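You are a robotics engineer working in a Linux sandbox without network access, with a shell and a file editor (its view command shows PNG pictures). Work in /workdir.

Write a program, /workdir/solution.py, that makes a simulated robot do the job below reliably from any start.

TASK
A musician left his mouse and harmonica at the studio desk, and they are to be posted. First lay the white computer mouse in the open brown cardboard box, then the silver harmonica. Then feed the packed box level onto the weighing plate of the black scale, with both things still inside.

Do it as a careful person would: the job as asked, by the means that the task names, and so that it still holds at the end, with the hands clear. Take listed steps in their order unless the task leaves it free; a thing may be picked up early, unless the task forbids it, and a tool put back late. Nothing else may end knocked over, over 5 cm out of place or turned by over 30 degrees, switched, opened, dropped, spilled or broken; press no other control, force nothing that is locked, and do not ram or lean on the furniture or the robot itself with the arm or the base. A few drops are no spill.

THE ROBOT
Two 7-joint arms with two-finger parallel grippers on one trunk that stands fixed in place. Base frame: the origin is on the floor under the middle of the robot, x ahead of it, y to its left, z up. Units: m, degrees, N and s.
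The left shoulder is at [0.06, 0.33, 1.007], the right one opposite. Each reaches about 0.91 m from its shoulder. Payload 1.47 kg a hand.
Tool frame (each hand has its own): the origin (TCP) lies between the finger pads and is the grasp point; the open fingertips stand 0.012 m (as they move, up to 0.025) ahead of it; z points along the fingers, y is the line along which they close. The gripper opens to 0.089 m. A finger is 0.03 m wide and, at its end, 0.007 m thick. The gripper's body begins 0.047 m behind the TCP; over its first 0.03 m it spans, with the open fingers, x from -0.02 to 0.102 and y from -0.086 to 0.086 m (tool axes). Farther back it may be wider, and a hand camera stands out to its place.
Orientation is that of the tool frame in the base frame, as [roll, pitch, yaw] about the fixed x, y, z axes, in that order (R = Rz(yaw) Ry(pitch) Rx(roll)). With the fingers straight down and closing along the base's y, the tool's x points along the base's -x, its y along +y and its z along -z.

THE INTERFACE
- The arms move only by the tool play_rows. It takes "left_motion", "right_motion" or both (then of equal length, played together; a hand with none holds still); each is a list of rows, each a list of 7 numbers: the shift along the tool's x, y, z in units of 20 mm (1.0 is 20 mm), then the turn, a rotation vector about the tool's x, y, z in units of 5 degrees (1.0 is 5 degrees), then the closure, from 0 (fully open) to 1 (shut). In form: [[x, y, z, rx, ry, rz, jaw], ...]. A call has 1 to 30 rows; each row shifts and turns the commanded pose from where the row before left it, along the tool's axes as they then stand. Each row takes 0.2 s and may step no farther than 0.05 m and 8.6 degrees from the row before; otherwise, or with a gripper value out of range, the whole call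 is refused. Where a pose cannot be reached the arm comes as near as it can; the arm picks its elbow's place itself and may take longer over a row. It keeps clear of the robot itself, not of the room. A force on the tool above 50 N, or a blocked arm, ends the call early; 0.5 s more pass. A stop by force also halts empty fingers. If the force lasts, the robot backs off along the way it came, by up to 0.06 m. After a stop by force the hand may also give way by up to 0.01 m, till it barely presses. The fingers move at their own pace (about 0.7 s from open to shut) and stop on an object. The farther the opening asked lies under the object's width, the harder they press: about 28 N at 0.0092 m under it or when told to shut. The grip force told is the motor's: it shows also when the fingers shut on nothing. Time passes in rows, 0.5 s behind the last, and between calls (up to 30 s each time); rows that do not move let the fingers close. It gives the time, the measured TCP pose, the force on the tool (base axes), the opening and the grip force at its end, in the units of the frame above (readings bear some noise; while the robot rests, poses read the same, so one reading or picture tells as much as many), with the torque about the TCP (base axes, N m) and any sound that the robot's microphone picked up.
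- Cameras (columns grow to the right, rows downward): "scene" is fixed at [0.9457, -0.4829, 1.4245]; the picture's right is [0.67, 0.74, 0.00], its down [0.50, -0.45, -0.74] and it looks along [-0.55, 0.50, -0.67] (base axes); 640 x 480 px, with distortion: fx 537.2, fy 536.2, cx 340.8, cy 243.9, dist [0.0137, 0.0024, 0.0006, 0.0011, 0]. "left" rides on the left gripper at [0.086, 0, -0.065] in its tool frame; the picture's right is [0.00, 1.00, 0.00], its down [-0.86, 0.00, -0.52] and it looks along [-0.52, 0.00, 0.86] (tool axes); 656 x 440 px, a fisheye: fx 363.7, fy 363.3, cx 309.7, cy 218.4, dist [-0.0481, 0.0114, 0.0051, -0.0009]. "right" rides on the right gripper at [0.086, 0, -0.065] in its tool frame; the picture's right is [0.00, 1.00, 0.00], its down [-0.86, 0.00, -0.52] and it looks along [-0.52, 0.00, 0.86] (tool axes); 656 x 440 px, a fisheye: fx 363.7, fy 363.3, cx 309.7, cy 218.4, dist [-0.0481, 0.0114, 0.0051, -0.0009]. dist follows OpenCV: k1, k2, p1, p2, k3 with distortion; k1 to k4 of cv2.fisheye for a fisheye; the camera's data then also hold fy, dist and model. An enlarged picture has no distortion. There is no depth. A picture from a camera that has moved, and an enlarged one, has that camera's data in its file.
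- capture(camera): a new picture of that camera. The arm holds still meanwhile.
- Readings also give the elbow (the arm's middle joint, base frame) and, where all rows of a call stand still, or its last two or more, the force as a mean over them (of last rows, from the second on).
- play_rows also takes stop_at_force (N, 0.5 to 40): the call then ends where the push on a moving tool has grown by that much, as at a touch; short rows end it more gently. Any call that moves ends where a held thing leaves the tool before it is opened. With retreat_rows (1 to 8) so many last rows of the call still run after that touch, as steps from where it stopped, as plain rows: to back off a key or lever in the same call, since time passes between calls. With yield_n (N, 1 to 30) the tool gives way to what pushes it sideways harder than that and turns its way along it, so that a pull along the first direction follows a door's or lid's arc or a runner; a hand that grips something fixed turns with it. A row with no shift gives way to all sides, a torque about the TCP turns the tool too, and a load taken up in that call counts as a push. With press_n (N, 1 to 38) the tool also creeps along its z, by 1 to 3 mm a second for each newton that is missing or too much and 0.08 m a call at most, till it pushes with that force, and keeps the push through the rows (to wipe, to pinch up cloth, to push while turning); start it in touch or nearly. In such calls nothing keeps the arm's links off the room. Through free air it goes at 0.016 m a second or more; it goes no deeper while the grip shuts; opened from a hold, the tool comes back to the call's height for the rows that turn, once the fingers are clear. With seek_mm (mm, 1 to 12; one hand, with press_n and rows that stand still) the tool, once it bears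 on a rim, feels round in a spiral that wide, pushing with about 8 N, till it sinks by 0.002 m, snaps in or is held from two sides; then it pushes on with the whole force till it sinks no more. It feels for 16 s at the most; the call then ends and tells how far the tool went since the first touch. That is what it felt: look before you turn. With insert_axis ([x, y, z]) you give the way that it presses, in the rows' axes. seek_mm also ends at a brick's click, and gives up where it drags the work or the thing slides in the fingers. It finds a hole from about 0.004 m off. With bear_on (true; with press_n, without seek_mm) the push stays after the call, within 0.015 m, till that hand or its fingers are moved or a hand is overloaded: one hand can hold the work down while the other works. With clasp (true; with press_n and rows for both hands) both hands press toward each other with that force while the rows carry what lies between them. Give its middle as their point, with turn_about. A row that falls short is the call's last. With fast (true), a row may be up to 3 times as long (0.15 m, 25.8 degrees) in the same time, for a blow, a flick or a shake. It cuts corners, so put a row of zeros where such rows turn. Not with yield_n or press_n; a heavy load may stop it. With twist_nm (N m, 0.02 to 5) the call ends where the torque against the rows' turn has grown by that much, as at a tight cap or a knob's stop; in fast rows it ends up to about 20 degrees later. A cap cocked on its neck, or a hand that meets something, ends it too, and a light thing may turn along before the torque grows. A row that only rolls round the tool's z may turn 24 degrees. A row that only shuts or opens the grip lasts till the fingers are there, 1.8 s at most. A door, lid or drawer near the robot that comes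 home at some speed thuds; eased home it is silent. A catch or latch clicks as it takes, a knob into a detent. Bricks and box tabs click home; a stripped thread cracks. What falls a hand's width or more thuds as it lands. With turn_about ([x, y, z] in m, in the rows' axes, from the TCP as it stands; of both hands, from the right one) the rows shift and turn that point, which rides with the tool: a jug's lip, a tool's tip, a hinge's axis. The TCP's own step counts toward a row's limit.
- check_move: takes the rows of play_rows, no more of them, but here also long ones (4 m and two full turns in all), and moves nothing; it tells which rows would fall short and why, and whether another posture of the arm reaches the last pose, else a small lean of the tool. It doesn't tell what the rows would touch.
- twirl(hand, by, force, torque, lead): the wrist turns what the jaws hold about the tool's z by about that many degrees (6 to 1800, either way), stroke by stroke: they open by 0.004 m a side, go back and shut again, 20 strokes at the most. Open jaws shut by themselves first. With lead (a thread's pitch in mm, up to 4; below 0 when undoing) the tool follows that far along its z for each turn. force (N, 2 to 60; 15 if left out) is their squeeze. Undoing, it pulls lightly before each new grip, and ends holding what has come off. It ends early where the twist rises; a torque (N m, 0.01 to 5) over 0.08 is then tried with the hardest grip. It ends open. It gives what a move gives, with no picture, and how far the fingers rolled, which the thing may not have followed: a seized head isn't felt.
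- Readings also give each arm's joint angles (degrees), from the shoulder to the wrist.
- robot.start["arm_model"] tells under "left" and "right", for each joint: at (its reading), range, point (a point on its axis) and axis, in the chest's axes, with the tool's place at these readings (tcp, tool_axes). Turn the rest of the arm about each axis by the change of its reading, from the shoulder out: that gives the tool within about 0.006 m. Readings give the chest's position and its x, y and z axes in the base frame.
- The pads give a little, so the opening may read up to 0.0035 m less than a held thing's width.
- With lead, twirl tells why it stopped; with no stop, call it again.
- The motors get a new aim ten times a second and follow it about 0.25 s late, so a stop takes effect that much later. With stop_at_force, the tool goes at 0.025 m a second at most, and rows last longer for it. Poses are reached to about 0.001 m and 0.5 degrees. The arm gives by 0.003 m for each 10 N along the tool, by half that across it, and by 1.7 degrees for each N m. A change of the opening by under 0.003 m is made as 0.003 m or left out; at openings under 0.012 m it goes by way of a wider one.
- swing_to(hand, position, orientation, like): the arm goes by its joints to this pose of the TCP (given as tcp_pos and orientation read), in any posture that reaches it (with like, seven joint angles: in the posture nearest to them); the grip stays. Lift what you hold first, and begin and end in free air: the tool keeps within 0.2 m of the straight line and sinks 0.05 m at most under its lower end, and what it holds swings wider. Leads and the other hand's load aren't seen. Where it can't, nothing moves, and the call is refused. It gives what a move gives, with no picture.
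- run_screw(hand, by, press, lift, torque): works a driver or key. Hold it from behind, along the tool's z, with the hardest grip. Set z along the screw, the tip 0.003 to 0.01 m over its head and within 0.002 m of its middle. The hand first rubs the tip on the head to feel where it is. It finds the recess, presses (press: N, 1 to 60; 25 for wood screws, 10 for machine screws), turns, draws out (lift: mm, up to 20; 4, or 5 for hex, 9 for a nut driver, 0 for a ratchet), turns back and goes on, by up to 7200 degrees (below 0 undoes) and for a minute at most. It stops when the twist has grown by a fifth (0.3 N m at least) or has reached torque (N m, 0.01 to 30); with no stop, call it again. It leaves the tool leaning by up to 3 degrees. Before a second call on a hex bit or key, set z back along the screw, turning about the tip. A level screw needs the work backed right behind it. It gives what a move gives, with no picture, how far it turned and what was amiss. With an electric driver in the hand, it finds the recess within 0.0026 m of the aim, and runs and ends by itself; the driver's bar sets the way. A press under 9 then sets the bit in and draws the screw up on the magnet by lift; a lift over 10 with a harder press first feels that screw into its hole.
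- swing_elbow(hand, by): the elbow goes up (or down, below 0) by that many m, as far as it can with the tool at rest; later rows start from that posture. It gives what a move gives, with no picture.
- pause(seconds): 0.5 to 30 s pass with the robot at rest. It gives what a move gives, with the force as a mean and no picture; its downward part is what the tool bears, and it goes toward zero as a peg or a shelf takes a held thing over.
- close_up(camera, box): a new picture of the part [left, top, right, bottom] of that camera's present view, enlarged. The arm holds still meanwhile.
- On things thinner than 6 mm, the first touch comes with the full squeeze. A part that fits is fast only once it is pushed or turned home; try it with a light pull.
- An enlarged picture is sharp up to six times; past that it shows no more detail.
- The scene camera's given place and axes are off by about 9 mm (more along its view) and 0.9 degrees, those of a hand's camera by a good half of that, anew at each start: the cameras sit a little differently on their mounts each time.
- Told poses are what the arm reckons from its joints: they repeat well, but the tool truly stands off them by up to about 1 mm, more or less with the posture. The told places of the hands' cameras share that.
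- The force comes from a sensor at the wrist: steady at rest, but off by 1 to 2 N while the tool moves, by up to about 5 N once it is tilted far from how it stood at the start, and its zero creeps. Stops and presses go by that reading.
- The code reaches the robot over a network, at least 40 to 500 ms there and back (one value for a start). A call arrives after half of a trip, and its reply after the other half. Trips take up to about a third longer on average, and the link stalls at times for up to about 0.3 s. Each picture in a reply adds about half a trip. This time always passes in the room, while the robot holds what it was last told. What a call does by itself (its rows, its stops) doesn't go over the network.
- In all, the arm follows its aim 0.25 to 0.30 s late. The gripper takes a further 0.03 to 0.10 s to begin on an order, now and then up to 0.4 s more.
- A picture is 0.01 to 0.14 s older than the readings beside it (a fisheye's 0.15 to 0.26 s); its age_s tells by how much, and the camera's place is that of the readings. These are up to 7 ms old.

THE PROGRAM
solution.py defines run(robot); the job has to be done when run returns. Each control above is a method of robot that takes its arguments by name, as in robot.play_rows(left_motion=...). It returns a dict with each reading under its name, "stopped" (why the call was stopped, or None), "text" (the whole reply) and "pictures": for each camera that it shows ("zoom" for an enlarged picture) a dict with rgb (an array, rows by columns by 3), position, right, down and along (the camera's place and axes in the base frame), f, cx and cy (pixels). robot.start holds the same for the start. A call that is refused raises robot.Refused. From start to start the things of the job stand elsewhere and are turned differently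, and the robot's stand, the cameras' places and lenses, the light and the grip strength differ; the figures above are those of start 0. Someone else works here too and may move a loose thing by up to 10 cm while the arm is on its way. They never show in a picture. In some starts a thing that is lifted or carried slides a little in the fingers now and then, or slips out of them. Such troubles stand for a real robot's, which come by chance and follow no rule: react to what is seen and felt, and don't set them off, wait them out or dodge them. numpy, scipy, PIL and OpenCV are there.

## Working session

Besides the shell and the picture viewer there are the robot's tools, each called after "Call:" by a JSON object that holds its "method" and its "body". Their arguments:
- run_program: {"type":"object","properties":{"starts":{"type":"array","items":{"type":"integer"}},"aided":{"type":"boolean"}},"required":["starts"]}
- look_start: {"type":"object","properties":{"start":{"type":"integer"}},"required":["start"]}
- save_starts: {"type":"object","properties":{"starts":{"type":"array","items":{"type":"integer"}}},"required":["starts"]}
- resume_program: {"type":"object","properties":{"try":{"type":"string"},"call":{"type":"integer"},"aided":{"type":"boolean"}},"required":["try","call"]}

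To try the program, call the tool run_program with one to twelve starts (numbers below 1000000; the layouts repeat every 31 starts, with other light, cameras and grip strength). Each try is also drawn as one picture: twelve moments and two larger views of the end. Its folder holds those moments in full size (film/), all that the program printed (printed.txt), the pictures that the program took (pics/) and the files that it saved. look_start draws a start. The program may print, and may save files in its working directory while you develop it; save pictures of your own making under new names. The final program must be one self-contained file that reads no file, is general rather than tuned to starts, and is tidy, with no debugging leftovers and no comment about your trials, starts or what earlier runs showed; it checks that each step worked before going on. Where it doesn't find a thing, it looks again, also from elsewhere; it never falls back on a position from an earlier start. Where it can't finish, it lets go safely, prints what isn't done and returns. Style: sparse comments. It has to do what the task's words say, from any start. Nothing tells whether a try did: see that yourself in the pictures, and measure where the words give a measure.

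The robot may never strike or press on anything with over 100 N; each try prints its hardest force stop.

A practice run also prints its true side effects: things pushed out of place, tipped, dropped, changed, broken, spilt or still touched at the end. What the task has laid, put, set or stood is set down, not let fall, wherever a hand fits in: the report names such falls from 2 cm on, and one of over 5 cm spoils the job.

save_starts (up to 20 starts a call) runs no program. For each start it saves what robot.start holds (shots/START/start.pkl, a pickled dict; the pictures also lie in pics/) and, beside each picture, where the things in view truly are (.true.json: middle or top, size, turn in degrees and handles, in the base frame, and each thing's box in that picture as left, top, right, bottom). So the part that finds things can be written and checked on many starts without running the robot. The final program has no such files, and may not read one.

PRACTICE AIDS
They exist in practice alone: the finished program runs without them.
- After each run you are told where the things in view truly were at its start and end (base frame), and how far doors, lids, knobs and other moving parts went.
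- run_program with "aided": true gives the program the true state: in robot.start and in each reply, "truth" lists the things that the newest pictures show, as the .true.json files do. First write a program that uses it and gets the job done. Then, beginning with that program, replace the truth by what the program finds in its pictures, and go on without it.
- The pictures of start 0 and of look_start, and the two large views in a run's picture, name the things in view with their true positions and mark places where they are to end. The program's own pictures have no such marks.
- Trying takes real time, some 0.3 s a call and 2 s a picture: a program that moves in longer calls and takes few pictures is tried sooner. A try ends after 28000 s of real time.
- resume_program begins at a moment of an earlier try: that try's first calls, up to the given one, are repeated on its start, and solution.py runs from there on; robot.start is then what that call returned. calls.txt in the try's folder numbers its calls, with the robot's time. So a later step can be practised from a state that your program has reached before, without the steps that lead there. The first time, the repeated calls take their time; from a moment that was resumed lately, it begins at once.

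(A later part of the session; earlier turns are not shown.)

Call:
{"method": "run_program", "body": {"starts": [37,38,39,40,32,45,46,50,52,53], "aided": true}}

```text
start 37: the program ran to its end; ended at 317 s after 149 calls; force stops 0; side effects: none; picture: runs/015_start37/film.png
truly, at the start (base frame, m): computer mouse middle [0.565, 0.225, 0.776], turned -78.0 degrees; mailing box top [0.525, 0.001, 0.763], turned -88.0 degrees; harmonica middle [0.745, -0.145, 0.769], turned -107.0 degrees; mailing box middle [0.525, 0.001, 0.78], turned -88.0 degrees; kitchen scale pan top [0.568, -0.3, 0.778], turned -90.0 degrees; kitchen scale tare button middle [0.464, -0.355, 0.779], slid to -0.0 (shut 0.0, open 0.002); kitchen scale middle [0.55, -0.3, 0.769], turned -90.0 degrees; round mouse pad middle [0.587, 0.235, 0.761], turned -90.0 degrees; first red patch lead plug middle [0.71, -0.373, 0.766], turned -1.0 degrees; small video monitor middle [0.717, 0.102, 0.838], turned -92.0 degrees; first blue patch lead plug middle [0.78, -0.383, 0.766], turned -1.0 degrees; computer power button middle [0.814, -0.156, 0.844], slid to -0.0 (shut 0.0, open 0.003); red patch lead middle [0.73, -0.54, 0.764]; computer record button middle [0.814, -0.156, 0.797], slid to -0.0 (shut 0.0, open 0.003)
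truly, at the end (base frame, m): computer mouse middle [0.573, -0.271, 0.793], turned 92.0 degrees; mailing box top [0.566, -0.298, 0.781], turned -90.0 degrees; harmonica middle [0.572, -0.342, 0.79], turned 180.0 degrees; mailing box middle [0.566, -0.298, 0.798], turned -90.0 degrees; kitchen scale pan top [0.568, -0.3, 0.778], turned -90.0 degrees; round mouse pad middle [0.587, 0.235, 0.761], turned -90.0 degrees; kitchen scale middle [0.55, -0.3, 0.769], turned -90.0 degrees; small video monitor middle [0.717, 0.102, 0.838], turned -92.0 degrees; kitchen scale tare button middle [0.464, -0.355, 0.779], slid to -0.0 (shut 0.0, open 0.002); computer power button middle [0.814, -0.156, 0.844], slid to -0.0 (shut 0.0, open 0.003)
truly, parts that move: kitchen scale tare button slides from 0 (shut) to 2 (open) mm: -0 at the start, -0 to -0 on the way, -0 at the end; computer power button slides from 0 (shut) to 3 (open) mm: -0 at the start, -0 to -0 on the way, -0 at the end; computer record button slides from 0 (shut) to 3 (open) mm: -0 at the start, -0 to -0 on the way, -0 at the end; modeller level knob turns from 0 (shut) to 270 (open) degrees: 135 at the start, 135 to 135 on the way, 135 at the end; modeller treble knob turns from 0 (shut) to 270 (open) degrees: 135 at the start, 135 to 135 on the way, 135 at the end; modeller bass knob turns from 0 (shut) to 270 (open) degrees: 135 at the start, 135 to 135 on the way, 135 at the end; modeller store button slides from 0 (shut) to 3 (open) mm: -0 at the start, -0 to -0 on the way, -0 at the end; modeller drive knob turns from 0 (shut) to 270 (open) degrees: 135 at the start, 135 to 135 on the way, 135 at the end
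DROP mouse 0.018
Looking again: test drop.
DROP harmonica 0.000
Looking again: test drop.
Looking again: the box slipped out of the fingers.
Done.
cpu 44 looks 40

start 38: the program ran to its end; ended at 460 s after 199 calls; force stops 0; side effects: none; picture: runs/015_start38/film.png
truly, at the start (base frame, m): computer mouse middle [0.515, 0.225, 0.776], turned -78.0 degrees; mailing box top [0.465, 0.009, 0.763], turned 123.0 degrees; harmonica middle [0.687, -0.208, 0.769], turned 63.0 degrees; mailing box middle [0.465, 0.009, 0.78], turned 123.0 degrees; kitchen scale pan top [0.518, -0.3, 0.778], turned -90.0 degrees; round mouse pad middle [0.537, 0.235, 0.761], turned -90.0 degrees; small video monitor middle [0.667, 0.102, 0.838], turned -92.0 degrees; kitchen scale tare button middle [0.414, -0.355, 0.779], slid to -0.0 (shut 0.0, open 0.002); kitchen scale middle [0.5, -0.3, 0.769], turned -90.0 degrees; computer power button middle [0.764, -0.156, 0.844], slid to -0.0 (shut 0.0, open 0.003); first red patch lead plug middle [0.66, -0.373, 0.766], turned -1.0 degrees; computer record button middle [0.764, -0.156, 0.797], slid to -0.0 (shut 0.0, open 0.003); modeller level knob middle [0.759, 0.381, 0.789], turned to 135.0 degrees (shut 0.0, open 270.0)
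truly, at the end (base frame, m): computer mouse middle [0.515, -0.272, 0.793], turned 88.0 degrees; mailing box top [0.515, -0.3, 0.781], turned 91.0 degrees; harmonica middle [0.517, -0.344, 0.79], turned 0.0 degrees; mailing box middle [0.515, -0.3, 0.798], turned 91.0 degrees; kitchen scale pan top [0.518, -0.3, 0.778], turned -90.0 degrees; round mouse pad middle [0.537, 0.235, 0.761], turned -90.0 degrees; kitchen scale middle [0.5, -0.3, 0.769], turned -90.0 degrees; small video monitor middle [0.667, 0.102, 0.838], turned -92.0 degrees; kitchen scale tare button middle [0.414, -0.355, 0.779], slid to -0.0 (shut 0.0, open 0.002); computer power button middle [0.764, -0.156, 0.844], slid to -0.0 (shut 0.0, open 0.003)
truly, parts that move: kitchen scale tare button slides from 0 (shut) to 2 (open) mm: -0 at the start, -0 to -0 on the way, -0 at the end; computer power button slides from 0 (shut) to 3 (open) mm: -0 at the start, -0 to -0 on the way, -0 at the end; computer record button slides from 0 (shut) to 3 (open) mm: -0 at the start, -0 to -0 on the way, -0 at the end; modeller level knob turns from 0 (shut) to 270 (open) degrees: 135 at the start, 135 to 135 on the way, 135 at the end; modeller power button slides from 0 (shut) to 3 (open) mm: -0 at the start, -0 to -0 on the way, -0 at the end; modeller treble knob turns from 0 (shut) to 270 (open) degrees: 135 at the start, 135 to 135 on the way, 135 at the end; modeller bass knob turns from 0 (shut) to 270 (open) degrees: 135 at the start, 135 to 135 on the way, 135 at the end; modeller store button slides from 0 (shut) to 3 (open) mm: -0 at the start, -0 to -0 on the way, -0 at the end
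DROP mouse 0.010
Looking again: test drop.
DROP harmonica 0.009
Looking again: test drop.
Looking again: the fingers met something on the way to the harmonica.
DROP box 0.013
Looking again: test drop.
Looking again: there is no room for the fingers at the box.
Done.
cpu 96 looks 53

start 39: the program ran to its end; ended at 282 s after 106 calls; force stops 0; side effects: none; picture: runs/015_start39/film.png
truly, at the start (base frame, m): computer mouse middle [0.565, 0.225, 0.776], turned -78.0 degrees; mailing box top [0.528, -0.074, 0.763], turned -34.0 degrees; harmonica middle [0.736, -0.274, 0.769], turned -178.0 degrees; mailing box middle [0.528, -0.074, 0.78], turned -34.0 degrees; kitchen scale pan top [0.568, -0.3, 0.778], turned -90.0 degrees; kitchen scale tare button middle [0.464, -0.355, 0.779], slid to -0.0 (shut 0.0, open 0.002); round mouse pad middle [0.587, 0.235, 0.761], turned -90.0 degrees; kitchen scale middle [0.55, -0.3, 0.769], turned -90.0 degrees; small video monitor middle [0.717, 0.102, 0.838], turned -92.0 degrees
truly, at the end (base frame, m): computer mouse middle [0.577, -0.241, 0.794], turned -84.0 degrees; mailing box top [0.567, -0.302, 0.781], turned -90.0 degrees; harmonica middle [0.563, -0.376, 0.79], turned 174.0 degrees; mailing box middle [0.567, -0.302, 0.798], turned -90.0 degrees; kitchen scale pan top [0.568, -0.3, 0.778], turned -90.0 degrees; kitchen scale tare button middle [0.464, -0.355, 0.779], slid to -0.0 (shut 0.0, open 0.002); kitchen scale middle [0.55, -0.3, 0.769], turned -90.0 degrees; first red patch lead plug middle [0.71, -0.373, 0.766], turned -1.0 degrees; first blue patch lead plug middle [0.78, -0.383, 0.766], turned -1.0 degrees; red patch lead middle [0.73, -0.54, 0.764]; computer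 power button middle [0.814, -0.156, 0.844], slid to -0.0 (shut 0.0, open 0.003); round mouse pad middle [0.587, 0.235, 0.761], turned -90.0 degrees
truly, parts that move: kitchen scale tare button slides from 0 (shut) to 2 (open) mm: -0 at the start, -0 to -0 on the way, -0 at the end; computer power button slides from 0 (shut) to 3 (open) mm: -0 at the start, -0 to -0 on the way, -0 at the end; modeller level knob turns from 0 (shut) to 270 (open) degrees: 135 at the start, 135 to 135 on the way, 135 at the end; modeller treble knob turns from 0 (shut) to 270 (open) degrees: 135 at the start, 135 to 135 on the way, 135 at the end; modeller bass knob turns from 0 (shut) to 270 (open) degrees: 135 at the start, 135 to 135 on the way, 135 at the end; modeller store button slides from 0 (shut) to 3 (open) mm: -0 at the start, -0 to -0 on the way, -0 at the end; modeller drive knob turns from 0 (shut) to 270 (open) degrees: 135 at the start, 135 to 135 on the way, 135 at the end; modeller preset dial turns from 0 (shut) to 160 (open) degrees: 0 at the start, 0 to 0 on the way, 0 at the end
DROP mouse -0.005
Looking again: test drop.
DROP harmonica -0.019
Looking again: test drop.
DROP box 0.050
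Looking again: test drop.
Done.
cpu 41 looks 30

start 40: the program ran to its end; ended at 429 s after 174 calls; force stops 0; side effects: none; picture: runs/015_start40/film.png
truly, at the start (base frame, m): computer mouse middle [0.515, 0.175, 0.776], turned -78.0 degrees; mailing box top [0.463, -0.045, 0.763], turned -43.0 degrees; harmonica middle [0.681, -0.167, 0.769], turned 135.0 degrees; mailing box middle [0.463, -0.045, 0.78], turned -43.0 degrees; kitchen scale pan top [0.518, -0.35, 0.778], turned -90.0 degrees; round mouse pad middle [0.537, 0.185, 0.761], turned -90.0 degrees; small video monitor middle [0.667, 0.052, 0.838], turned -92.0 degrees; kitchen scale tare button middle [0.414, -0.405, 0.779], slid to -0.0 (shut 0.0, open 0.002); kitchen scale middle [0.5, -0.35, 0.769], turned -90.0 degrees; modeller level knob middle [0.759, 0.331, 0.789], turned to 135.0 degrees (shut 0.0, open 270.0)
truly, at the end (base frame, m): computer mouse middle [0.521, -0.322, 0.794], turned -89.0 degrees; mailing box top [0.512, -0.349, 0.781], turned -91.0 degrees; harmonica middle [0.514, -0.391, 0.79], turned 1.0 degrees; mailing box middle [0.512, -0.349, 0.798], turned -91.0 degrees; kitchen scale pan top [0.518, -0.35, 0.778], turned -90.0 degrees; kitchen scale tare button middle [0.414, -0.405, 0.779], slid to -0.0 (shut 0.0, open 0.002); computer keyboard middle [0.538, 0.512, 0.765], turned -87.0 degrees; curved screen middle [0.895, 0.407, 1.101], turned -90.0 degrees; round mouse pad middle [0.537, 0.185, 0.761], turned -90.0 degrees; kitchen scale middle [0.5, -0.35, 0.769], turned -90.0 degrees; modeller store button middle [0.764, 0.442, 0.839], slid to -0.0 (shut 0.0, open 0.003); modeller preset dial middle [0.759, 0.509, 0.833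], turned to 0.0 degrees (shut 0.0, open 160.0); modeller treble knob middle [0.759, 0.363, 0.789], turned to 135.0 degrees (shut 0.0, open 270.0); modeller level knob middle [0.759, 0.331, 0.789], turned to 135.0 degrees (shut 0.0, open 270.0); modeller bass knob middle [0.759, 0.395, 0.789], turned to 135.0 degrees (shut 0.0, open 270.0); modeller power button middle [0.764, 0.292, 0.799], slid to -0.0 (shut 0.0, open 0.003)
truly, parts that move: kitchen scale tare button slides from 0 (shut) to 2 (open) mm: -0 at the start, -0 to -0 on the way, -0 at the end; modeller level knob turns from 0 (shut) to 270 (open) degrees: 135 at the start, 135 to 135 on the way, 135 at the end; computer power button slides from 0 (shut) to 3 (open) mm: -0 at the start, -0 to -0 on the way, -0 at the end; modeller power button slides from 0 (shut) to 3 (open) mm: -0 at the start, -0 to -0 on the way, -0 at the end; modeller treble knob turns from 0 (shut) to 270 (open) degrees: 135 at the start, 135 to 135 on the way, 135 at the end; modeller bass knob turns from 0 (shut) to 270 (open) degrees: 135 at the start, 135 to 135 on the way, 135 at the end; modeller store button slides from 0 (shut) to 3 (open) mm: -0 at the start, -0 to -0 on the way, -0 at the end; modeller drive knob turns from 0 (shut) to 270 (open) degrees: 135 at the start, 135 to 135 on the way, 135 at the end
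Looking again: the mouse slipped out of the fingers.
Looking again: the harmonica does not seem to be between the fingers.
DROP harmonica -0.004
Looking again: test drop.
DROP box 0.002
Looking again: test drop.
Done.
cpu 67 looks 48

start 32: the program ran to its end; ended at 374 s after 185 calls; force stops 0; side effects: none; picture: runs/015_start32/film.png
truly, at the start (base frame, m): computer mouse middle [0.565, 0.225, 0.776], turned -78.0 degrees; mailing box top [0.502, -0.062, 0.763], turned 29.0 degrees; harmonica middle [0.72, -0.196, 0.769], turned 97.0 degrees; mailing box middle [0.502, -0.062, 0.78], turned 29.0 degrees; kitchen scale pan top [0.568, -0.3, 0.778], turned -90.0 degrees; kitchen scale middle [0.55, -0.3, 0.769], turned -90.0 degrees; kitchen scale tare button middle [0.464, -0.355, 0.779], slid to -0.0 (shut 0.0, open 0.002); first red patch lead plug middle [0.71, -0.373, 0.766], turned -1.0 degrees; first blue patch lead plug middle [0.78, -0.383, 0.766], turned -1.0 degrees; computer power button middle [0.814, -0.156, 0.844], slid to -0.0 (shut 0.0, open 0.003); red patch lead middle [0.73, -0.54, 0.764]; computer record button middle [0.814, -0.156, 0.797], slid to -0.0 (shut 0.0, open 0.003); round mouse pad middle [0.587, 0.235, 0.761], turned -90.0 degrees; cable tester test button middle [0.892, -0.47, 0.814], slid to -0.0 (shut 0.0, open 0.003); blue patch lead middle [0.8, -0.55, 0.764]; small video monitor middle [0.717, 0.102, 0.838], turned -92.0 degrees
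truly, at the end (base frame, m): computer mouse middle [0.568, -0.272, 0.794], turned -88.0 degrees; mailing box top [0.569, -0.298, 0.781], turned 91.0 degrees; harmonica middle [0.567, -0.339, 0.79], turned -179.0 degrees; mailing box middle [0.569, -0.298, 0.798], turned 91.0 degrees; kitchen scale pan top [0.568, -0.3, 0.778], turned -90.0 degrees; round mouse pad middle [0.587, 0.235, 0.761], turned -90.0 degrees; kitchen scale middle [0.55, -0.3, 0.769], turned -90.0 degrees; small video monitor middle [0.717, 0.102, 0.838], turned -92.0 degrees; kitchen scale tare button middle [0.464, -0.355, 0.779], slid to -0.0 (shut 0.0, open 0.002); computer power button middle [0.814, -0.156, 0.844], slid to -0.0 (shut 0.0, open 0.003)
truly, parts that move: kitchen scale tare button slides from 0 (shut) to 2 (open) mm: -0 at the start, -0 to -0 on the way, -0 at the end; computer power button slides from 0 (shut) to 3 (open) mm: -0 at the start, -0 to -0 on the way, -0 at the end; computer record button slides from 0 (shut) to 3 (open) mm: -0 at the start, -0 to -0 on the way, -0 at the end; cable tester test button slides from 0 (shut) to 3 (open) mm: -0 at the start, -0 to -0 on the way, -0 at the end; modeller power button slides from 0 (shut) to 3 (open) mm: -0 at the start, -0 to -0 on the way, -0 at the end; modeller level knob turns from 0 (shut) to 270 (open) degrees: 135 at the start, 135 to 135 on the way, 135 at the end; modeller treble knob turns from 0 (shut) to 270 (open) degrees: 135 at the start, 135 to 135 on the way, 135 at the end; modeller bass knob turns from 0 (shut) to 270 (open) degrees: 135 at the start, 135 to 135 on the way, 135 at the end
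DROP mouse 0.010
Looking again: test drop.
Looking again: the mouse slipped out of the fingers.
DROP harmonica 0.002
Looking again: test drop.
Looking again: the harmonica slipped out of the fingers.
DROP box 0.012
Looking again: test drop.
Done.
cpu 56 looks 48

start 45: the program ran to its end; ended at 332 s after 136 calls; force stops 0; side effects: none; picture: runs/015_start45/film.png
truly, at the start (base frame, m): computer mouse middle [0.565, 0.275, 0.776], turned -78.0 degrees; mailing box top [0.504, 0.029, 0.763], turned -12.0 degrees; harmonica middle [0.673, -0.011, 0.769], turned -32.0 degrees; mailing box middle [0.504, 0.029, 0.78], turned -12.0 degrees; kitchen scale pan top [0.568, -0.25, 0.778], turned -90.0 degrees; round mouse pad middle [0.587, 0.285, 0.761], turned -90.0 degrees; kitchen scale tare button middle [0.464, -0.305, 0.779], slid to -0.0 (shut 0.0, open 0.002); kitchen scale middle [0.55, -0.25, 0.769], turned -90.0 degrees; small video monitor middle [0.717, 0.153, 0.838], turned -92.0 degrees
truly, at the end (base frame, m): computer mouse middle [0.566, -0.221, 0.794], turned -91.0 degrees; mailing box top [0.565, -0.25, 0.781], turned -89.0 degrees; harmonica middle [0.571, -0.328, 0.793], turned -178.0 degrees; mailing box middle [0.565, -0.25, 0.798], turned -89.0 degrees; kitchen scale pan top [0.568, -0.25, 0.778], turned -90.0 degrees; kitchen scale middle [0.55, -0.25, 0.769], turned -90.0 degrees; kitchen scale tare button middle [0.464, -0.305, 0.779], slid to -0.0 (shut 0.0, open 0.002); small video monitor middle [0.717, 0.153, 0.838], turned -92.0 degrees; round mouse pad middle [0.587, 0.285, 0.761], turned -90.0 degrees; computer power button middle [0.814, -0.106, 0.844], slid to -0.0 (shut 0.0, open 0.003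); first red patch lead plug middle [0.71, -0.323, 0.766], turned -1.0 degrees
truly, parts that move: kitchen scale tare button slides from 0 (shut) to 2 (open) mm: -0 at the start, -0 to -0 on the way, -0 at the end; computer power button slides from 0 (shut) to 3 (open) mm: -0 at the start, -0 to -0 on the way, -0 at the end; modeller level knob turns from 0 (shut) to 270 (open) degrees: 135 at the start, 135 to 135 on the way, 135 at the end; modeller treble knob turns from 0 (shut) to 270 (open) degrees: 135 at the start, 135 to 135 on the way, 135 at the end; modeller bass knob turns from 0 (shut) to 270 (open) degrees: 135 at the start, 135 to 135 on the way, 135 at the end; modeller store button slides from 0 (shut) to 3 (open) mm: -0 at the start, -0 to -0 on the way, -0 at the end; modeller drive knob turns from 0 (shut) to 270 (open) degrees: 135 at the start, 135 to 135 on the way, 135 at the end; modeller preset dial turns from 0 (shut) to 160 (open) degrees: 0 at the start, 0 to 0 on the way, 0 at the end
DROP mouse 0.004
Looking again: test drop.
DROP harmonica -0.009
Looking again: test drop.
DROP box -0.014
Looking again: test drop.
Done.
cpu 60 looks 37

start 46: the program ran to its end; ended at 275 s after 119 calls; force stops 0; side effects: none; picture: runs/015_start46/film.png
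truly, at the start (base frame, m): computer mouse middle [0.565, 0.175, 0.776], turned -78.0 degrees; mailing box top [0.558, -0.045, 0.763], turned 91.0 degrees; harmonica middle [0.755, -0.325, 0.769], turned -62.0 degrees; mailing box middle [0.558, -0.045, 0.78], turned 91.0 degrees; kitchen scale pan top [0.568, -0.35, 0.778], turned -90.0 degrees; kitchen scale tare button middle [0.464, -0.405, 0.779], slid to -0.0 (shut 0.0, open 0.002); kitchen scale middle [0.55, -0.35, 0.769], turned -90.0 degrees; computer keyboard middle [0.588, 0.512, 0.765], turned -87.0 degrees; first red patch lead plug middle [0.71, -0.423, 0.766], turned -1.0 degrees; computer power button middle [0.814, -0.206, 0.844], slid to -0.0 (shut 0.0, open 0.003); computer record button middle [0.814, -0.206, 0.797], slid to -0.0 (shut 0.0, open 0.003); midi g four key middle [0.522, 0.549, 0.648], turned to -0.0 degrees (shut 0.0, open 4.0); midi a four key middle [0.522, 0.526, 0.648], turned to -0.0 degrees (shut 0.0, open 4.0)
truly, at the end (base frame, m): computer mouse middle [0.557, -0.017, 0.775], turned 91.0 degrees; mailing box top [0.558, -0.045, 0.763], turned 91.0 degrees; harmonica middle [0.807, -0.344, 0.769], turned -60.0 degrees; mailing box middle [0.558, -0.045, 0.78], turned 91.0 degrees; kitchen scale pan top [0.568, -0.35, 0.778], turned -90.0 degrees; round mouse pad middle [0.587, 0.185, 0.761], turned -90.0 degrees; kitchen scale middle [0.55, -0.35, 0.769], turned -90.0 degrees; small video monitor middle [0.717, 0.052, 0.838], turned -92.0 degrees; kitchen scale tare button middle [0.464, -0.405, 0.779], slid to -0.0 (shut 0.0, open 0.002); computer power button middle [0.814, -0.206, 0.844], slid to -0.0 (shut 0.0, open 0.003)
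truly, parts that move: kitchen scale tare button slides from 0 (shut) to 2 (open) mm: -0 at the start, -0 to -0 on the way, -0 at the end; computer power button slides from 0 (shut) to 3 (open) mm: -0 at the start, -0 to -0 on the way, -0 at the end; computer record button slides from 0 (shut) to 3 (open) mm: -0 at the start, -0 to -0 on the way, -0 at the end; midi g four key turns from 0 (shut) to 4 (open) degrees: -0 at the start, -0 to -0 on the way, -0 at the end; midi a four key turns from 0 (shut) to 4 (open) degrees: -0 at the start, -0 to -0 on the way, -0 at the end; modeller power button slides from 0 (shut) to 3 (open) mm: -0 at the start, -0 to -0 on the way, -0 at the end; midi g six key turns from 0 (shut) to 4 (open) degrees: -0 at the start, -0 to -0 on the way, -0 at the end; midi f six key turns from 0 (shut) to 4 (open) degrees: -0 at the start, -0 to -0 on the way, -0 at the end
DROP mouse 0.014
Looking again: test drop.
Looking again: the harmonica does not seem to be between the fingers.
Looking again: there is no way to get at the harmonica.
Looking again: there is no way to get at the harmonica.
Looking again: there is no way to get at the harmonica.
Looking again: there is no way to get at the harmonica.
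Looking again: there is no way to get at the harmonica.
Looking again: there is no way to get at the harmonica.
Looking again: there is no way to get at the harmonica.
Looking again: there is no way to get at the harmonica.
Looking again: there is no way to get at the harmonica.
Looking again: there is no way to get at the harmonica.
Looking again: there is no way to get at the harmonica.
Looking again: there is no way to get at the harmonica.
Looking again: there is no way to get at the harmonica.
Not done: lay the harmonica in the box; set the packed box on the scale
cpu 100 looks 47

start 50: the program ran to its end; ended at 490 s after 221 calls; force stops 0; side effects: none; picture: runs/015_start50/film.png
truly, at the start (base frame, m): computer mouse middle [0.565, 0.175, 0.776], turned -78.0 degrees; mailing box top [0.505, -0.069, 0.763], turned -1.0 degrees; harmonica middle [0.663, -0.165, 0.769], turned -126.0 degrees; mailing box middle [0.505, -0.069, 0.78], turned -1.0 degrees; kitchen scale pan top [0.568, -0.35, 0.778], turned -90.0 degrees; kitchen scale tare button middle [0.464, -0.405, 0.779], slid to -0.0 (shut 0.0, open 0.002); kitchen scale middle [0.55, -0.35, 0.769], turned -90.0 degrees; round mouse pad middle [0.587, 0.185, 0.761], turned -90.0 degrees; small video monitor middle [0.717, 0.052, 0.838], turned -92.0 degrees
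truly, at the end (base frame, m): computer mouse middle [0.568, -0.373, 0.794], turned -93.0 degrees; mailing box top [0.57, -0.348, 0.781], turned -90.0 degrees; harmonica middle [0.57, -0.304, 0.79], turned 178.0 degrees; mailing box middle [0.57, -0.348, 0.798], turned -90.0 degrees; kitchen scale pan top [0.568, -0.35, 0.778], turned -90.0 degrees; round mouse pad middle [0.588, 0.189, 0.761], turned -89.0 degrees; small video monitor middle [0.717, 0.052, 0.838], turned -92.0 degrees; kitchen scale middle [0.55, -0.35, 0.769], turned -90.0 degrees; kitchen scale tare button middle [0.464, -0.405, 0.779], slid to -0.0 (shut 0.0, open 0.002); computer power button middle [0.814, -0.206, 0.844], slid to -0.0 (shut 0.0, open 0.003); curved screen middle [0.945, 0.407, 1.101], turned -90.0 degrees
truly, parts that move: kitchen scale tare button slides from 0 (shut) to 2 (open) mm: -0 at the start, -0 to -0 on the way, -0 at the end; computer power button slides from 0 (shut) to 3 (open) mm: -0 at the start, -0 to -0 on the way, -0 at the end; modeller power button slides from 0 (shut) to 3 (open) mm: -0 at the start, -0 to -0 on the way, -0 at the end; modeller level knob turns from 0 (shut) to 270 (open) degrees: 135 at the start, 135 to 135 on the way, 135 at the end; modeller treble knob turns from 0 (shut) to 270 (open) degrees: 135 at the start, 135 to 135 on the way, 135 at the end; modeller bass knob turns from 0 (shut) to 270 (open) degrees: 135 at the start, 135 to 135 on the way, 135 at the end; modeller store button slides from 0 (shut) to 3 (open) mm: -0 at the start, -0 to -0 on the way, -0 at the end; modeller drive knob turns from 0 (shut) to 270 (open) degrees: 135 at the start, 135 to 135 on the way, 135 at the end
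DROP mouse -0.007
Looking again: test drop.
Looking again: the mouse has moved.
Looking again: the mouse has moved.
Looking again: the mouse has moved.
Looking again: the mouse has moved.
Looking again: the mouse has moved.
Looking again: the mouse has moved.
Looking again: the mouse has moved.
DROP harmonica -0.001
Looking again: test drop.
DROP box -0.045
Looking again: test drop.
Done.
cpu 78 looks 58

start 52: the program ran to its end; ended at 311 s after 135 calls; force stops 0; side effects: none; picture: runs/015_start52/film.png
truly, at the start (base frame, m): computer mouse middle [0.565, 0.225, 0.776], turned -78.0 degrees; mailing box top [0.545, -0.004, 0.763], turned -123.0 degrees; harmonica middle [0.669, -0.164, 0.769], turned 166.0 degrees; mailing box middle [0.545, -0.004, 0.78], turned -123.0 degrees; kitchen scale pan top [0.568, -0.3, 0.778], turned -90.0 degrees; kitchen scale tare button middle [0.464, -0.355, 0.779], slid to -0.0 (shut 0.0, open 0.002); kitchen scale middle [0.55, -0.3, 0.769], turned -90.0 degrees; round mouse pad middle [0.587, 0.235, 0.761], turned -90.0 degrees; small video monitor middle [0.717, 0.102, 0.838], turned -92.0 degrees
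truly, at the end (base frame, m): computer mouse middle [0.557, -0.268, 0.793], turned 88.0 degrees; mailing box top [0.563, -0.297, 0.781], turned -90.0 degrees; harmonica middle [0.56, -0.338, 0.79], turned -180.0 degrees; mailing box middle [0.563, -0.297, 0.798], turned -90.0 degrees; kitchen scale pan top [0.568, -0.3, 0.778], turned -90.0 degrees; kitchen scale middle [0.55, -0.3, 0.769], turned -90.0 degrees; round mouse pad middle [0.587, 0.235, 0.761], turned -90.0 degrees; small video monitor middle [0.717, 0.102, 0.838], turned -92.0 degrees; kitchen scale tare button middle [0.464, -0.355, 0.779], slid to -0.0 (shut 0.0, open 0.002); computer power button middle [0.814, -0.156, 0.844], slid to -0.0 (shut 0.0, open 0.003)
truly, parts that move: kitchen scale tare button slides from 0 (shut) to 2 (open) mm: -0 at the start, -0 to -0 on the way, -0 at the end; computer power button slides from 0 (shut) to 3 (open) mm: -0 at the start, -0 to -0 on the way, -0 at the end; modeller power button slides from 0 (shut) to 3 (open) mm: -0 at the start, -0 to -0 on the way, -0 at the end; modeller level knob turns from 0 (shut) to 270 (open) degrees: 135 at the start, 135 to 135 on the way, 135 at the end; modeller treble knob turns from 0 (shut) to 270 (open) degrees: 135 at the start, 135 to 135 on the way, 135 at the end; modeller bass knob turns from 0 (shut) to 270 (open) degrees: 135 at the start, 135 to 135 on the way, 135 at the end; modeller store button slides from 0 (shut) to 3 (open) mm: -0 at the start, -0 to -0 on the way, -0 at the end; modeller drive knob turns from 0 (shut) to 270 (open) degrees: 135 at the start, 135 to 135 on the way, 135 at the end
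DROP mouse 0.004
Looking again: test drop.
DROP harmonica -0.012
Looking again: test drop.
DROP box 0.009
Looking again: test drop.
Done.
cpu 38 looks 37

start 53: the program ran to its end; ended at 273 s after 136 calls; force stops 0; side effects: none; picture: runs/015_start53/film.png
truly, at the start (base frame, m): computer mouse middle [0.515, 0.225, 0.776], turned -78.0 degrees; mailing box top [0.485, 0.013, 0.763], turned 180.0 degrees; harmonica middle [0.666, -0.197, 0.769], turned 60.0 degrees; mailing box middle [0.485, 0.013, 0.78], turned 180.0 degrees; kitchen scale pan top [0.518, -0.3, 0.778], turned -90.0 degrees; kitchen scale tare button middle [0.414, -0.355, 0.779], slid to -0.0 (shut 0.0, open 0.002); kitchen scale middle [0.5, -0.3, 0.769], turned -90.0 degrees; round mouse pad middle [0.537, 0.235, 0.761], turned -90.0 degrees; small video monitor middle [0.667, 0.102, 0.838], turned -92.0 degrees; first red patch lead plug middle [0.66, -0.373, 0.766], turned -1.0 degrees; computer power button middle [0.764, -0.156, 0.844], slid to -0.0 (shut 0.0, open 0.003)
truly, at the end (base frame, m): computer mouse middle [0.517, -0.268, 0.794], turned -88.0 degrees; mailing box top [0.515, -0.297, 0.781], turned 90.0 degrees; harmonica middle [0.517, -0.341, 0.79], turned 0.0 degrees; mailing box middle [0.515, -0.297, 0.798], turned 90.0 degrees; kitchen scale pan top [0.518, -0.3, 0.778], turned -90.0 degrees; kitchen scale middle [0.5, -0.3, 0.769], turned -90.0 degrees; round mouse pad middle [0.537, 0.235, 0.761], turned -90.0 degrees; small video monitor middle [0.667, 0.102, 0.838], turned -92.0 degrees; kitchen scale tare button middle [0.414, -0.355, 0.779], slid to -0.0 (shut 0.0, open 0.002); computer power button middle [0.764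, -0.156, 0.844], slid to -0.0 (shut 0.0, open 0.003)
truly, parts that move: kitchen scale tare button slides from 0 (shut) to 2 (open) mm: -0 at the start, -0 to -0 on the way, -0 at the end; computer power button slides from 0 (shut) to 3 (open) mm: -0 at the start, -0 to -0 on the way, -0 at the end; modeller power button slides from 0 (shut) to 3 (open) mm: -0 at the start, -0 to -0 on the way, -0 at the end; modeller level knob turns from 0 (shut) to 270 (open) degrees: 135 at the start, 135 to 135 on the way, 135 at the end; modeller treble knob turns from 0 (shut) to 270 (open) degrees: 135 at the start, 135 to 135 on the way, 135 at the end; modeller bass knob turns from 0 (shut) to 270 (open) degrees: 135 at the start, 135 to 135 on the way, 135 at the end; modeller store button slides from 0 (shut) to 3 (open) mm: -0 at the start, -0 to -0 on the way, -0 at the end; modeller drive knob turns from 0 (shut) to 270 (open) degrees: 135 at the start, 135 to 135 on the way, 135 at the end
DROP mouse -0.009
Looking again: test drop.
DROP harmonica -0.002
Looking again: test drop.
DROP box 0.086
Looking again: test drop.
Done.
cpu 40 looks 37
```

```bash
cd /workdir && wc -l src/*.py && cat src/c_plan.py
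```

```text
  177 src/a_geom.py
  275 src/b_see.py
  122 src/c2_find.py
  375 src/c_plan.py
  116 src/d_hand.py
  293 src/e_job.py
   28 src/x_edge.py
   16 src/x_post.py
   21 src/x_rim.py
   25 src/x_rimdata.py
   45 src/y_log.py
   20 src/z_aided.py
 1513 total


# ---------------------------------------------------------------- planning

OPENING = {"mouse": 0.078, "harmonica": 0.042, "box": 0.024}
HELD_WIDTH = {"mouse": 0.059, "harmonica": 0.025, "box": CARD}
SQUEEZE = {"mouse": 0.046, "harmonica": 0.008, "box": 0.0}
GRIPPED_WIDTH = {"mouse": (0.051, 0.066), "harmonica": (0.014, 0.032), "box": (0.001, 0.008)}
FLOOR_GAP = {"mouse": 0.007, "harmonica": 0.004, "box": 0.009}
CARRY_HEIGHT = {"mouse": DESK + 0.053, "harmonica": DESK + 0.053, "box": DESK + 0.04}
HAND_POINTS = {name: hand_points(OPENING[name], HELD_WIDTH[name]) for name in OPENING}
SHUT_HAND = hand_points(0.0, 0.0)
BODY_POINTS = {name: body_points(name) for name in OPENING}
OVER_RIM = DESK + SIZE["box"][2] + 0.007
TRAVEL_HEIGHT = 0.98
HOVER = 0.09
LONGEST_STRETCH = 0.636
LEAST_ROOM = 0.003
first = itemgetter(0)


def from_shoulder(side, point):
    return point - (0.06, 0.33 * SIDE[side], 1.007)


def bearing(side, pose):
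    x, y, _ = from_shoulder(side, pose[:3])
    return np.degrees(np.arctan2(y, x))


def unwound(side, pose):
    """The same pose with the yaw that twists the wrist least."""
    ahead = bearing(side, pose)
    return pose_at(pose[:3], ahead + wrap(pose[3] - ahead), pose[4:])


def stretch(side, pose):
    """The distance from the shoulder to the wrist."""
    up = axes(pose)[:, 2]
    arm = from_shoulder(side, pose[:3] + 0.247 * up)
    return np.hypot(arm @ up, np.linalg.norm(np.cross(arm, up)) - 0.076)


def raised(side, pose, height):
    """The pose brought up to a height, and drawn in if the arm would not reach it there."""
    pose = shifted(pose, (0, 0, max(height - pose[2], 0)))
    inward = -from_shoulder(side, pose[:3]) * (1, 1, 0)
    for _ in range(40):
        if stretch(side, pose) > LONGEST_STRETCH:
            pose = shifted(pose, 0.004 * unit(inward))
    return pose


def approach(side, grasp, thing):
    """The way from the height of travel to a grasp, ending square to the thing's top."""
    up = axes(thing)[:, 2] if tilt(thing) < 45 else np.array([0, 0, 1])
    hover = raised(side, shifted(grasp, HOVER * up), grasp[2] + HOVER)
    return [raised(side, hover, TRAVEL_HEIGHT), hover, shifted(grasp, 0.05 * up), grasp]


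def strain(side, pose):
    reach, twist = stretch(side, pose), abs(pose[3] - bearing(side, pose))
    if reach > LONGEST_STRETCH or twist > 172 or tilt(pose) > 40:
        return np.inf
    return 25 * max(reach - 0.6, 0) + max(twist - 140, 0) / 30 + max(tilt(pose) - 27, 0) / 10


def crowding(free, ample=0.02):
    return np.inf if free < LEAST_ROOM else 5 * max(1 - free / ample, 0) ** 2


def along(waypoints, step, turn):
    """Poses that lead through the waypoints in steps no larger than these."""
    poses = [waypoints[0]]
    for a, b in zip(waypoints, waypoints[1:]):
        span = max(np.linalg.norm((b - a)[:3]) / step, np.linalg.norm((b - a)[3:]) / turn)
        poses += list(np.linspace(a, b, int(span) + 2)[1:])
    return np.array(poses)


def viewpoint(side, place, target):
    """The hand pose at a place from which its camera faces the target."""
    away = np.subtract(place, target)
    slant = np.degrees(np.arctan2(np.hypot(*away[:2]) + 0.086, away[2] + 0.065)) - 31
    upright = unwound(side, pose_at(place, np.degrees(np.arctan2(away[1], away[0]))))
    return compose(upright, pose_at((0, 0, 0), 0, (0, np.clip(slant, -10, 25))))


def grips(name):
    """Hand poses in the thing's frame, each with the cost of choosing it."""
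    if name == "box":
        length, width = np.subtract(SIZE["box"][:2], CARD) / 2
        spots = [(u, s * width, 0, abs(u) * 20) for u in (-0.024, -0.012, 0, 0.012, 0.024)
                 for s in (1, -1)]
        spots += [(s * length, v, 90, 1.5 + abs(v) * 20) for v in (-0.02, 0, 0.02)
                  for s in (1, -1)]
        leans = [(0, 0), (0, 12), (0, -12)]
    else:
        reach = (0.012,) if name == "mouse" else (0.012, 0.024, 0.033)
        spots = [(u, 0, 0, (u / 0.022) ** 2) for u in (0, *reach, *np.negative(reach))]
        leans = list(product((0,) if name == "mouse" else (0, 12, -12), (0, 12, -12, 24, -24)))
    pads = np.vstack(finger_parts(HELD_WIDTH[name])[::2])
    options = []
    for (x, y, yaw, cost), flip, (roll, pitch) in product(spots, (0, 180), leans):
        turned = compose(pose_at((x, y, 0), yaw + flip), pose_at((0, 0, 0), 0, (roll, pitch)))
        tips = to_world(turned, (0, 0, -0.015)) - turned[:3]
        lift = FLOOR_GAP[name] - to_world(turned, pads)[:, 2].min()
        options.append((shifted(turned, (-tips[0], -tips[1], lift)),
                        cost + (pitch / 20) ** 2 + abs(roll) / 6))
    return options


GRIPS = {name: grips(name) for name in OPENING}


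def kind_of(name, side, grip):
    return name, side, round(grip[3] / 90) % 4


class Block:
    """An upright prism with rounded corners, as an obstacle."""

    def __init__(self, pose, length, width, height, radius=0.0):
        self.origin, self.frame = pose[:3], axes(pose)
        self.core = np.array([length, width]) / 2 - radius
        self.height, self.radius = height, radius

    def distance(self, points):
        x, y, z = np.moveaxis((points - self.origin) @ self.frame, -1, 0)
        x, y, z = np.abs(x) - self.core[0], np.abs(y) - self.core[1], z - self.height
        side = np.hypot(x.clip(0), y.clip(0)) + np.maximum(x, y).clip(None, 0) - self.radius
        return np.hypot(side.clip(0), z.clip(0)) + np.maximum(side, z).clip(None, 0)


def room(points, blocks):
    return min(block.distance(points).min() for block in blocks)


def over(pose, name, frame, margin=0.0):
    """Whether a pose's origin lies within the outline of the named thing."""
    return bool(np.all(np.abs(to_local(frame, pose[:3])[:2])
                       < np.divide(SIZE[name][:2], 2) + margin))


@dataclass
class Hold:
    side: str
    grip: np.ndarray
    cost: float


@dataclass
class Carry:
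    hold: Hold
    route: list
    end: np.ndarray


class Layout:
    """What is known of the desk, and the moves that fit into it."""

    def __init__(self):
        self.things = {}
        self.back = None
        self.clutter = []
        self.attempts = Counter()

    def fixtures(self):
        """The equipment along the back with its shelf and controls, and what stands before it."""
        return [Block(pose_at((self.back + 0.49, 0, DESK)), 1.0, 4.0, 1.0)] + [
            Block(pose_at(((x0 + x1) / 2, (y0 + y1) / 2, DESK)), x1 - x0, y1 - y0 + 0.008, 0.165)
            for x0, x1, y0, y1 in self.clutter]

    def blocks(self, *without):
        found = self.fixtures()
        for name, pose in self.things.items():
            if name in without:
                continue
            if name != "box":
                found.append(Block(pose, *SIZE[name]))
                continue
            length, width, height, _ = SIZE["box"]
            for s in (0.5, -0.5):
                found += [Block(compose(pose, pose_at((s * (length - CARD), 0, 0))),
                                CARD, width, height),
                          Block(compose(pose, pose_at((0, s * (width - CARD), 0))),
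                                length, CARD, height)]
        return found

    def resting(self, name, pose):
        """The pose brought down on whatever lies under its middle."""
        for base, height in (("box", CARD), ("scale", SIZE["scale"][2])):
            frame = self.things.get(base)
            if name not in (base, "scale") and frame is not None and over(pose, base, frame):
                local = relative(frame, pose)
                return compose(frame, pose_at((*local[:2], height), local[3]))
        return pose_at((*pose[:2], DESK), pose[3])

    def perched(self, name, pose):
        """Whether a small thing is caught on something or stands on edge."""
        return name in ITEMS and pose[2] > self.resting(name, pose)[2] + 0.014

    def in_box(self, name):
        if name not in self.things or "box" not in self.things:
            return False
        corners = to_local(self.things["box"], to_world(self.things[name], BODY_POINTS[name]))
        return bool(np.all(np.abs(corners) < np.multiply(SIZE["box"][:3], (0.5, 0.5, 1.1)) + 0.004))

    def move(self, name, pose):
        """Note a thing's new pose; what lies in it goes along."""
        for item in self.load(name)[1:]:
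            self.things[item] = compose(pose, relative(self.things[name], self.things[item]))
        self.things[name] = pose

    def box_on_plate(self):
        if "box" not in self.things or "scale" not in self.things:
            return False
        local = relative(self.things["scale"], self.things["box"])
        return (gap(local, np.array(PLATE)) < 0.016 and abs(wrap(local[3] - 90, 180)) < 15
                and tilt(local) < 3)

    def goals(self, name):
        """Where the thing is to go. The box lies across the scale, clear of its button."""
        if name == "box":
            return [compose(self.things["scale"], pose_at(PLATE, yaw)) for yaw in (90, -90)]
        places = (0.028, -0.028) if name == "mouse" else (0.044, -0.044, 0.0)
        slots = [pose_at((u, 0, CARD), yaw) for u in places for yaw in (90, -90)]
        if name == "harmonica":
            slots += [pose_at((0, v, CARD), yaw) for v in (0.03, -0.03) for yaw in (0, 180)]
        blocks = self.blocks(name)
        poses = [compose(self.things["box"], slot) for slot in slots]
        return [pose for pose in poses if room(to_world(pose, BODY_POINTS[name]), blocks) > 0.005]

    def spots_around(self, name):
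        """Free places at and near the thing's own, the nearest first."""
        pose, blocks = self.things[name], self.blocks(*self.load(name))
        turns = np.radians(np.arange(0, 360, 22.5))
        ring = np.c_[np.cos(turns), np.sin(turns), 0 * turns]
        shifts = [np.zeros(3)] + [r * way for r in (0.025, 0.045, 0.07, 0.1) for way in ring]
        spots = [self.resting(name, shifted(pose, shift)) for shift in shifts]
        return [spot for spot in spots if spot[0] > self.back - DESK_DEPTH
                and room(to_world(spot, BODY_POINTS[name]), blocks) > 0.004]

    def load(self, name):
        return (name, *filter(self.in_box, ITEMS)) if name == "box" else (name,)

    def tries(self, name):
        return sum(count for kind, count in self.attempts.items() if kind[0] == name)

    def holds(self, name, pose):
        """The ways to take the thing at this pose, the best and least tried first."""
        blocks, found = self.blocks(name), []
        higher = max(0.008 - FLOOR_GAP[name], 0) * self.perched(name, pose)
        for grip, cost in GRIPS[name]:
            grip = shifted(grip, (0, 0, higher))
            grasp = compose(pose, grip)
            efforts = {side: strain(side, unwound(side, grasp))
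                       + 0.3 * self.attempts[kind_of(name, side, grip)] ** 2 for side in HANDS}
            points = to_world(grasp, HAND_POINTS[name])
            if min(efforts.values()) < np.inf and points[:, 2].min() > DESK:
                cost += crowding(room(points, blocks))
                found += [Hold(side, grip, cost + effort) for side, effort in efforts.items()]
        return sorted((hold for hold in found if hold.cost < np.inf), key=lambda hold: hold.cost)

    def deliveries(self, name, hold, start, goals):
        """The hand poses that set the thing down at these goals, each with its cost."""
        blocks = self.blocks(*self.load(name))
        for goal in goals:
            end = compose(goal, hold.grip)
            end[3] = start[3] + wrap(end[3] - start[3])
            cost = strain(hold.side, end) + abs(end[3] - start[3]) / 120 + 4 * gap(start, end)
            if cost < np.inf:
                cost += crowding(room(to_world(end, HAND_POINTS[name]), blocks))
            yield cost, end

    def carry_route(self, name, hold, start, end):
        """The cost and the waypoints of a carry that passes low over everything."""
        blocks, held = self.blocks(*self.load(name)), inverse(hold.grip)
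        body = to_world(held, BODY_POINTS[name])
        points = np.vstack([HAND_POINTS[name], body])
        best = (np.inf, None)
        for extra, corner, turned in product((0, 0.015, 0.035), (0.5, 0, 1), (0.5, 0, 1)):
            cost = 80 * extra + 0.1 * (corner != 0.5) + 0.1 * (turned != 0.5)
            if cost >= best[0]:
                continue
            height = CARRY_HEIGHT[name] + extra
            a, b = (shifted(pose, (0, 0, max(height - to_world(pose, body)[:, 2].min(), 0)))
                    for pose in (start, end))
            route = [a, a + (b - a) * (corner, 1 - corner, 0.5, turned, turned, turned), b]
            poses = along(route, 0.015, 6)
            if max(stretch(hold.side, pose) for pose in poses) < LONGEST_STRETCH + 0.008:
                cost += crowding(room(to_world(poses, points), blocks), 0.012)
                best = min(best, (cost, route), key=first)
        return best

    def plan_carry(self, name, options):
        """The cheapest of these (cost, hold, start, end) with its route, or None."""
        least, best = np.inf, None
        for cost, hold, start, end in sorted(options, key=first)[:14]:
            if cost < least:
                extra, route = self.carry_route(name, hold, start, end)
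                if cost + extra < least:
                    least, best = cost + extra, Carry(hold, route, end)
        return best

    def plan_transfer(self, name):
        """The best way to take the thing and bring it to its goal, or None."""
        pose, goals, blocks, options = self.things[name], self.goals(name), self.blocks(name), []
        for hold in self.holds(name, pose)[:24]:
            start = unwound(hold.side, compose(pose, hold.grip))
            way_in = along(approach(hold.side, start, pose), 0.03, 6)
            if room(to_world(way_in, HAND_POINTS[name]), blocks) >= LEAST_ROOM:
                options += [(hold.cost + cost, hold, start, end)
                            for cost, end in self.deliveries(name, hold, start, goals)]
        return self.plan_carry(name, options)

    def plan_delivery(self, name, hold, start, goals):
        return self.plan_carry(name, [(cost, hold, start, end)
                                      for cost, end in self.deliveries(name, hold, start, goals)])

    def plan_drag(self, name):
        """A hand pose on the thing's top and a shift that brings it into the open, or None."""
        pose, blocks, body = self.things[name], self.blocks(name), BODY_POINTS[name]
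        tightest = min(room(to_world(pose, body), blocks), LEAST_ROOM) - 0.001
        options = []
        for spot in self.spots_around(name):
            if gap(spot, pose) > 0 and room(to_world(along([pose, spot], 0.01, 6), body),
                                            blocks) > tightest:
                options += [(hold.cost + 15 * gap(spot, pose), spot[:3] - pose[:3])
                            for hold in self.holds(name, spot)[:1]]
        for _, shift in sorted(options, key=first)[:6]:
            cost, side, touch = min(self.touches(name, shift), key=first)
            if cost < np.inf:
                return side, touch, shift
        return None

    def plan_topple(self, name):
        """A hand pose beside a perched thing and a shift that pushes it down flat, or None."""
        pose, blocks, body = self.things[name], self.blocks(name), BODY_POINTS[name]
        points = to_world(pose, body)
        top = points[points[:, 2] > min(OVER_RIM, points[:, 2].max()) - 0.004]
        heading = np.degrees(np.arctan2(*axes(pose)[1::-1, 0]))
        options = []
        for turn, side, flip in product((90, -90, 0, 180), HANDS, (90, -90)):
            way = axes(pose_at((0, 0, 0), heading + turn))[:, 0]
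            start = top.mean(0) + way * (((top - top.mean(0)) @ way).min() - 0.022)
            start[2] = OVER_RIM + tip_ahead(0)
            touch = unwound(side, pose_at(start, heading + turn + flip))
            path = along([touch, shifted(touch, 0.05 * way)], 0.01, 6)
            landing = self.resting(name, pose_at(points.mean(0) + 0.035 * way, heading))
            cost = (max(strain(side, step) for step in path)
                    + crowding(room(to_world(path, SHUT_HAND), blocks), 0.006)
                    - 200 * min(room(to_world(landing, body), blocks), 0.02)
                    + 100 * max(self.back - DESK_DEPTH - landing[0], 0)
                    + 6 * (tilt(pose) > 45 and turn % 180 == 0))
            options.append((cost, side, touch, 0.05 * way))
        cost, *plan = min(options, key=first)
        return plan if cost < np.inf else None

    def touches(self, name, shift):
        """Poses of a shut hand with its lowest tip on the thing's top, for a drag by this shift."""
        pose, blocks = self.things[name], self.blocks(name)
        for side, lean, yaw, u in product(HANDS, (0, 15, 25, 35), range(-165, 166, 15),
                                          (0, 0.02, -0.02)):
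            ahead = np.radians(bearing(side, pose))
            touch = pose_at((0, 0, 0), np.degrees(ahead) + yaw,
                            (lean * np.sin(ahead), -lean * np.cos(ahead)))
            points = to_world(touch, SHUT_HAND)
            tip = points[points[:, 2] < points[:, 2].min() + 0.001].mean(0)
            touch[:3] = to_world(pose, (u, 0, SIZE[name][2])) - tip
            ends = np.array([touch, shifted(touch, shift)])
            cost = max(strain(side, end) for end in ends) + (lean / 30) ** 2 + 30 * abs(u)
            if cost < np.inf:
                cost += crowding(room(to_world(ends, SHUT_HAND), blocks))
            yield cost, side, touch
```

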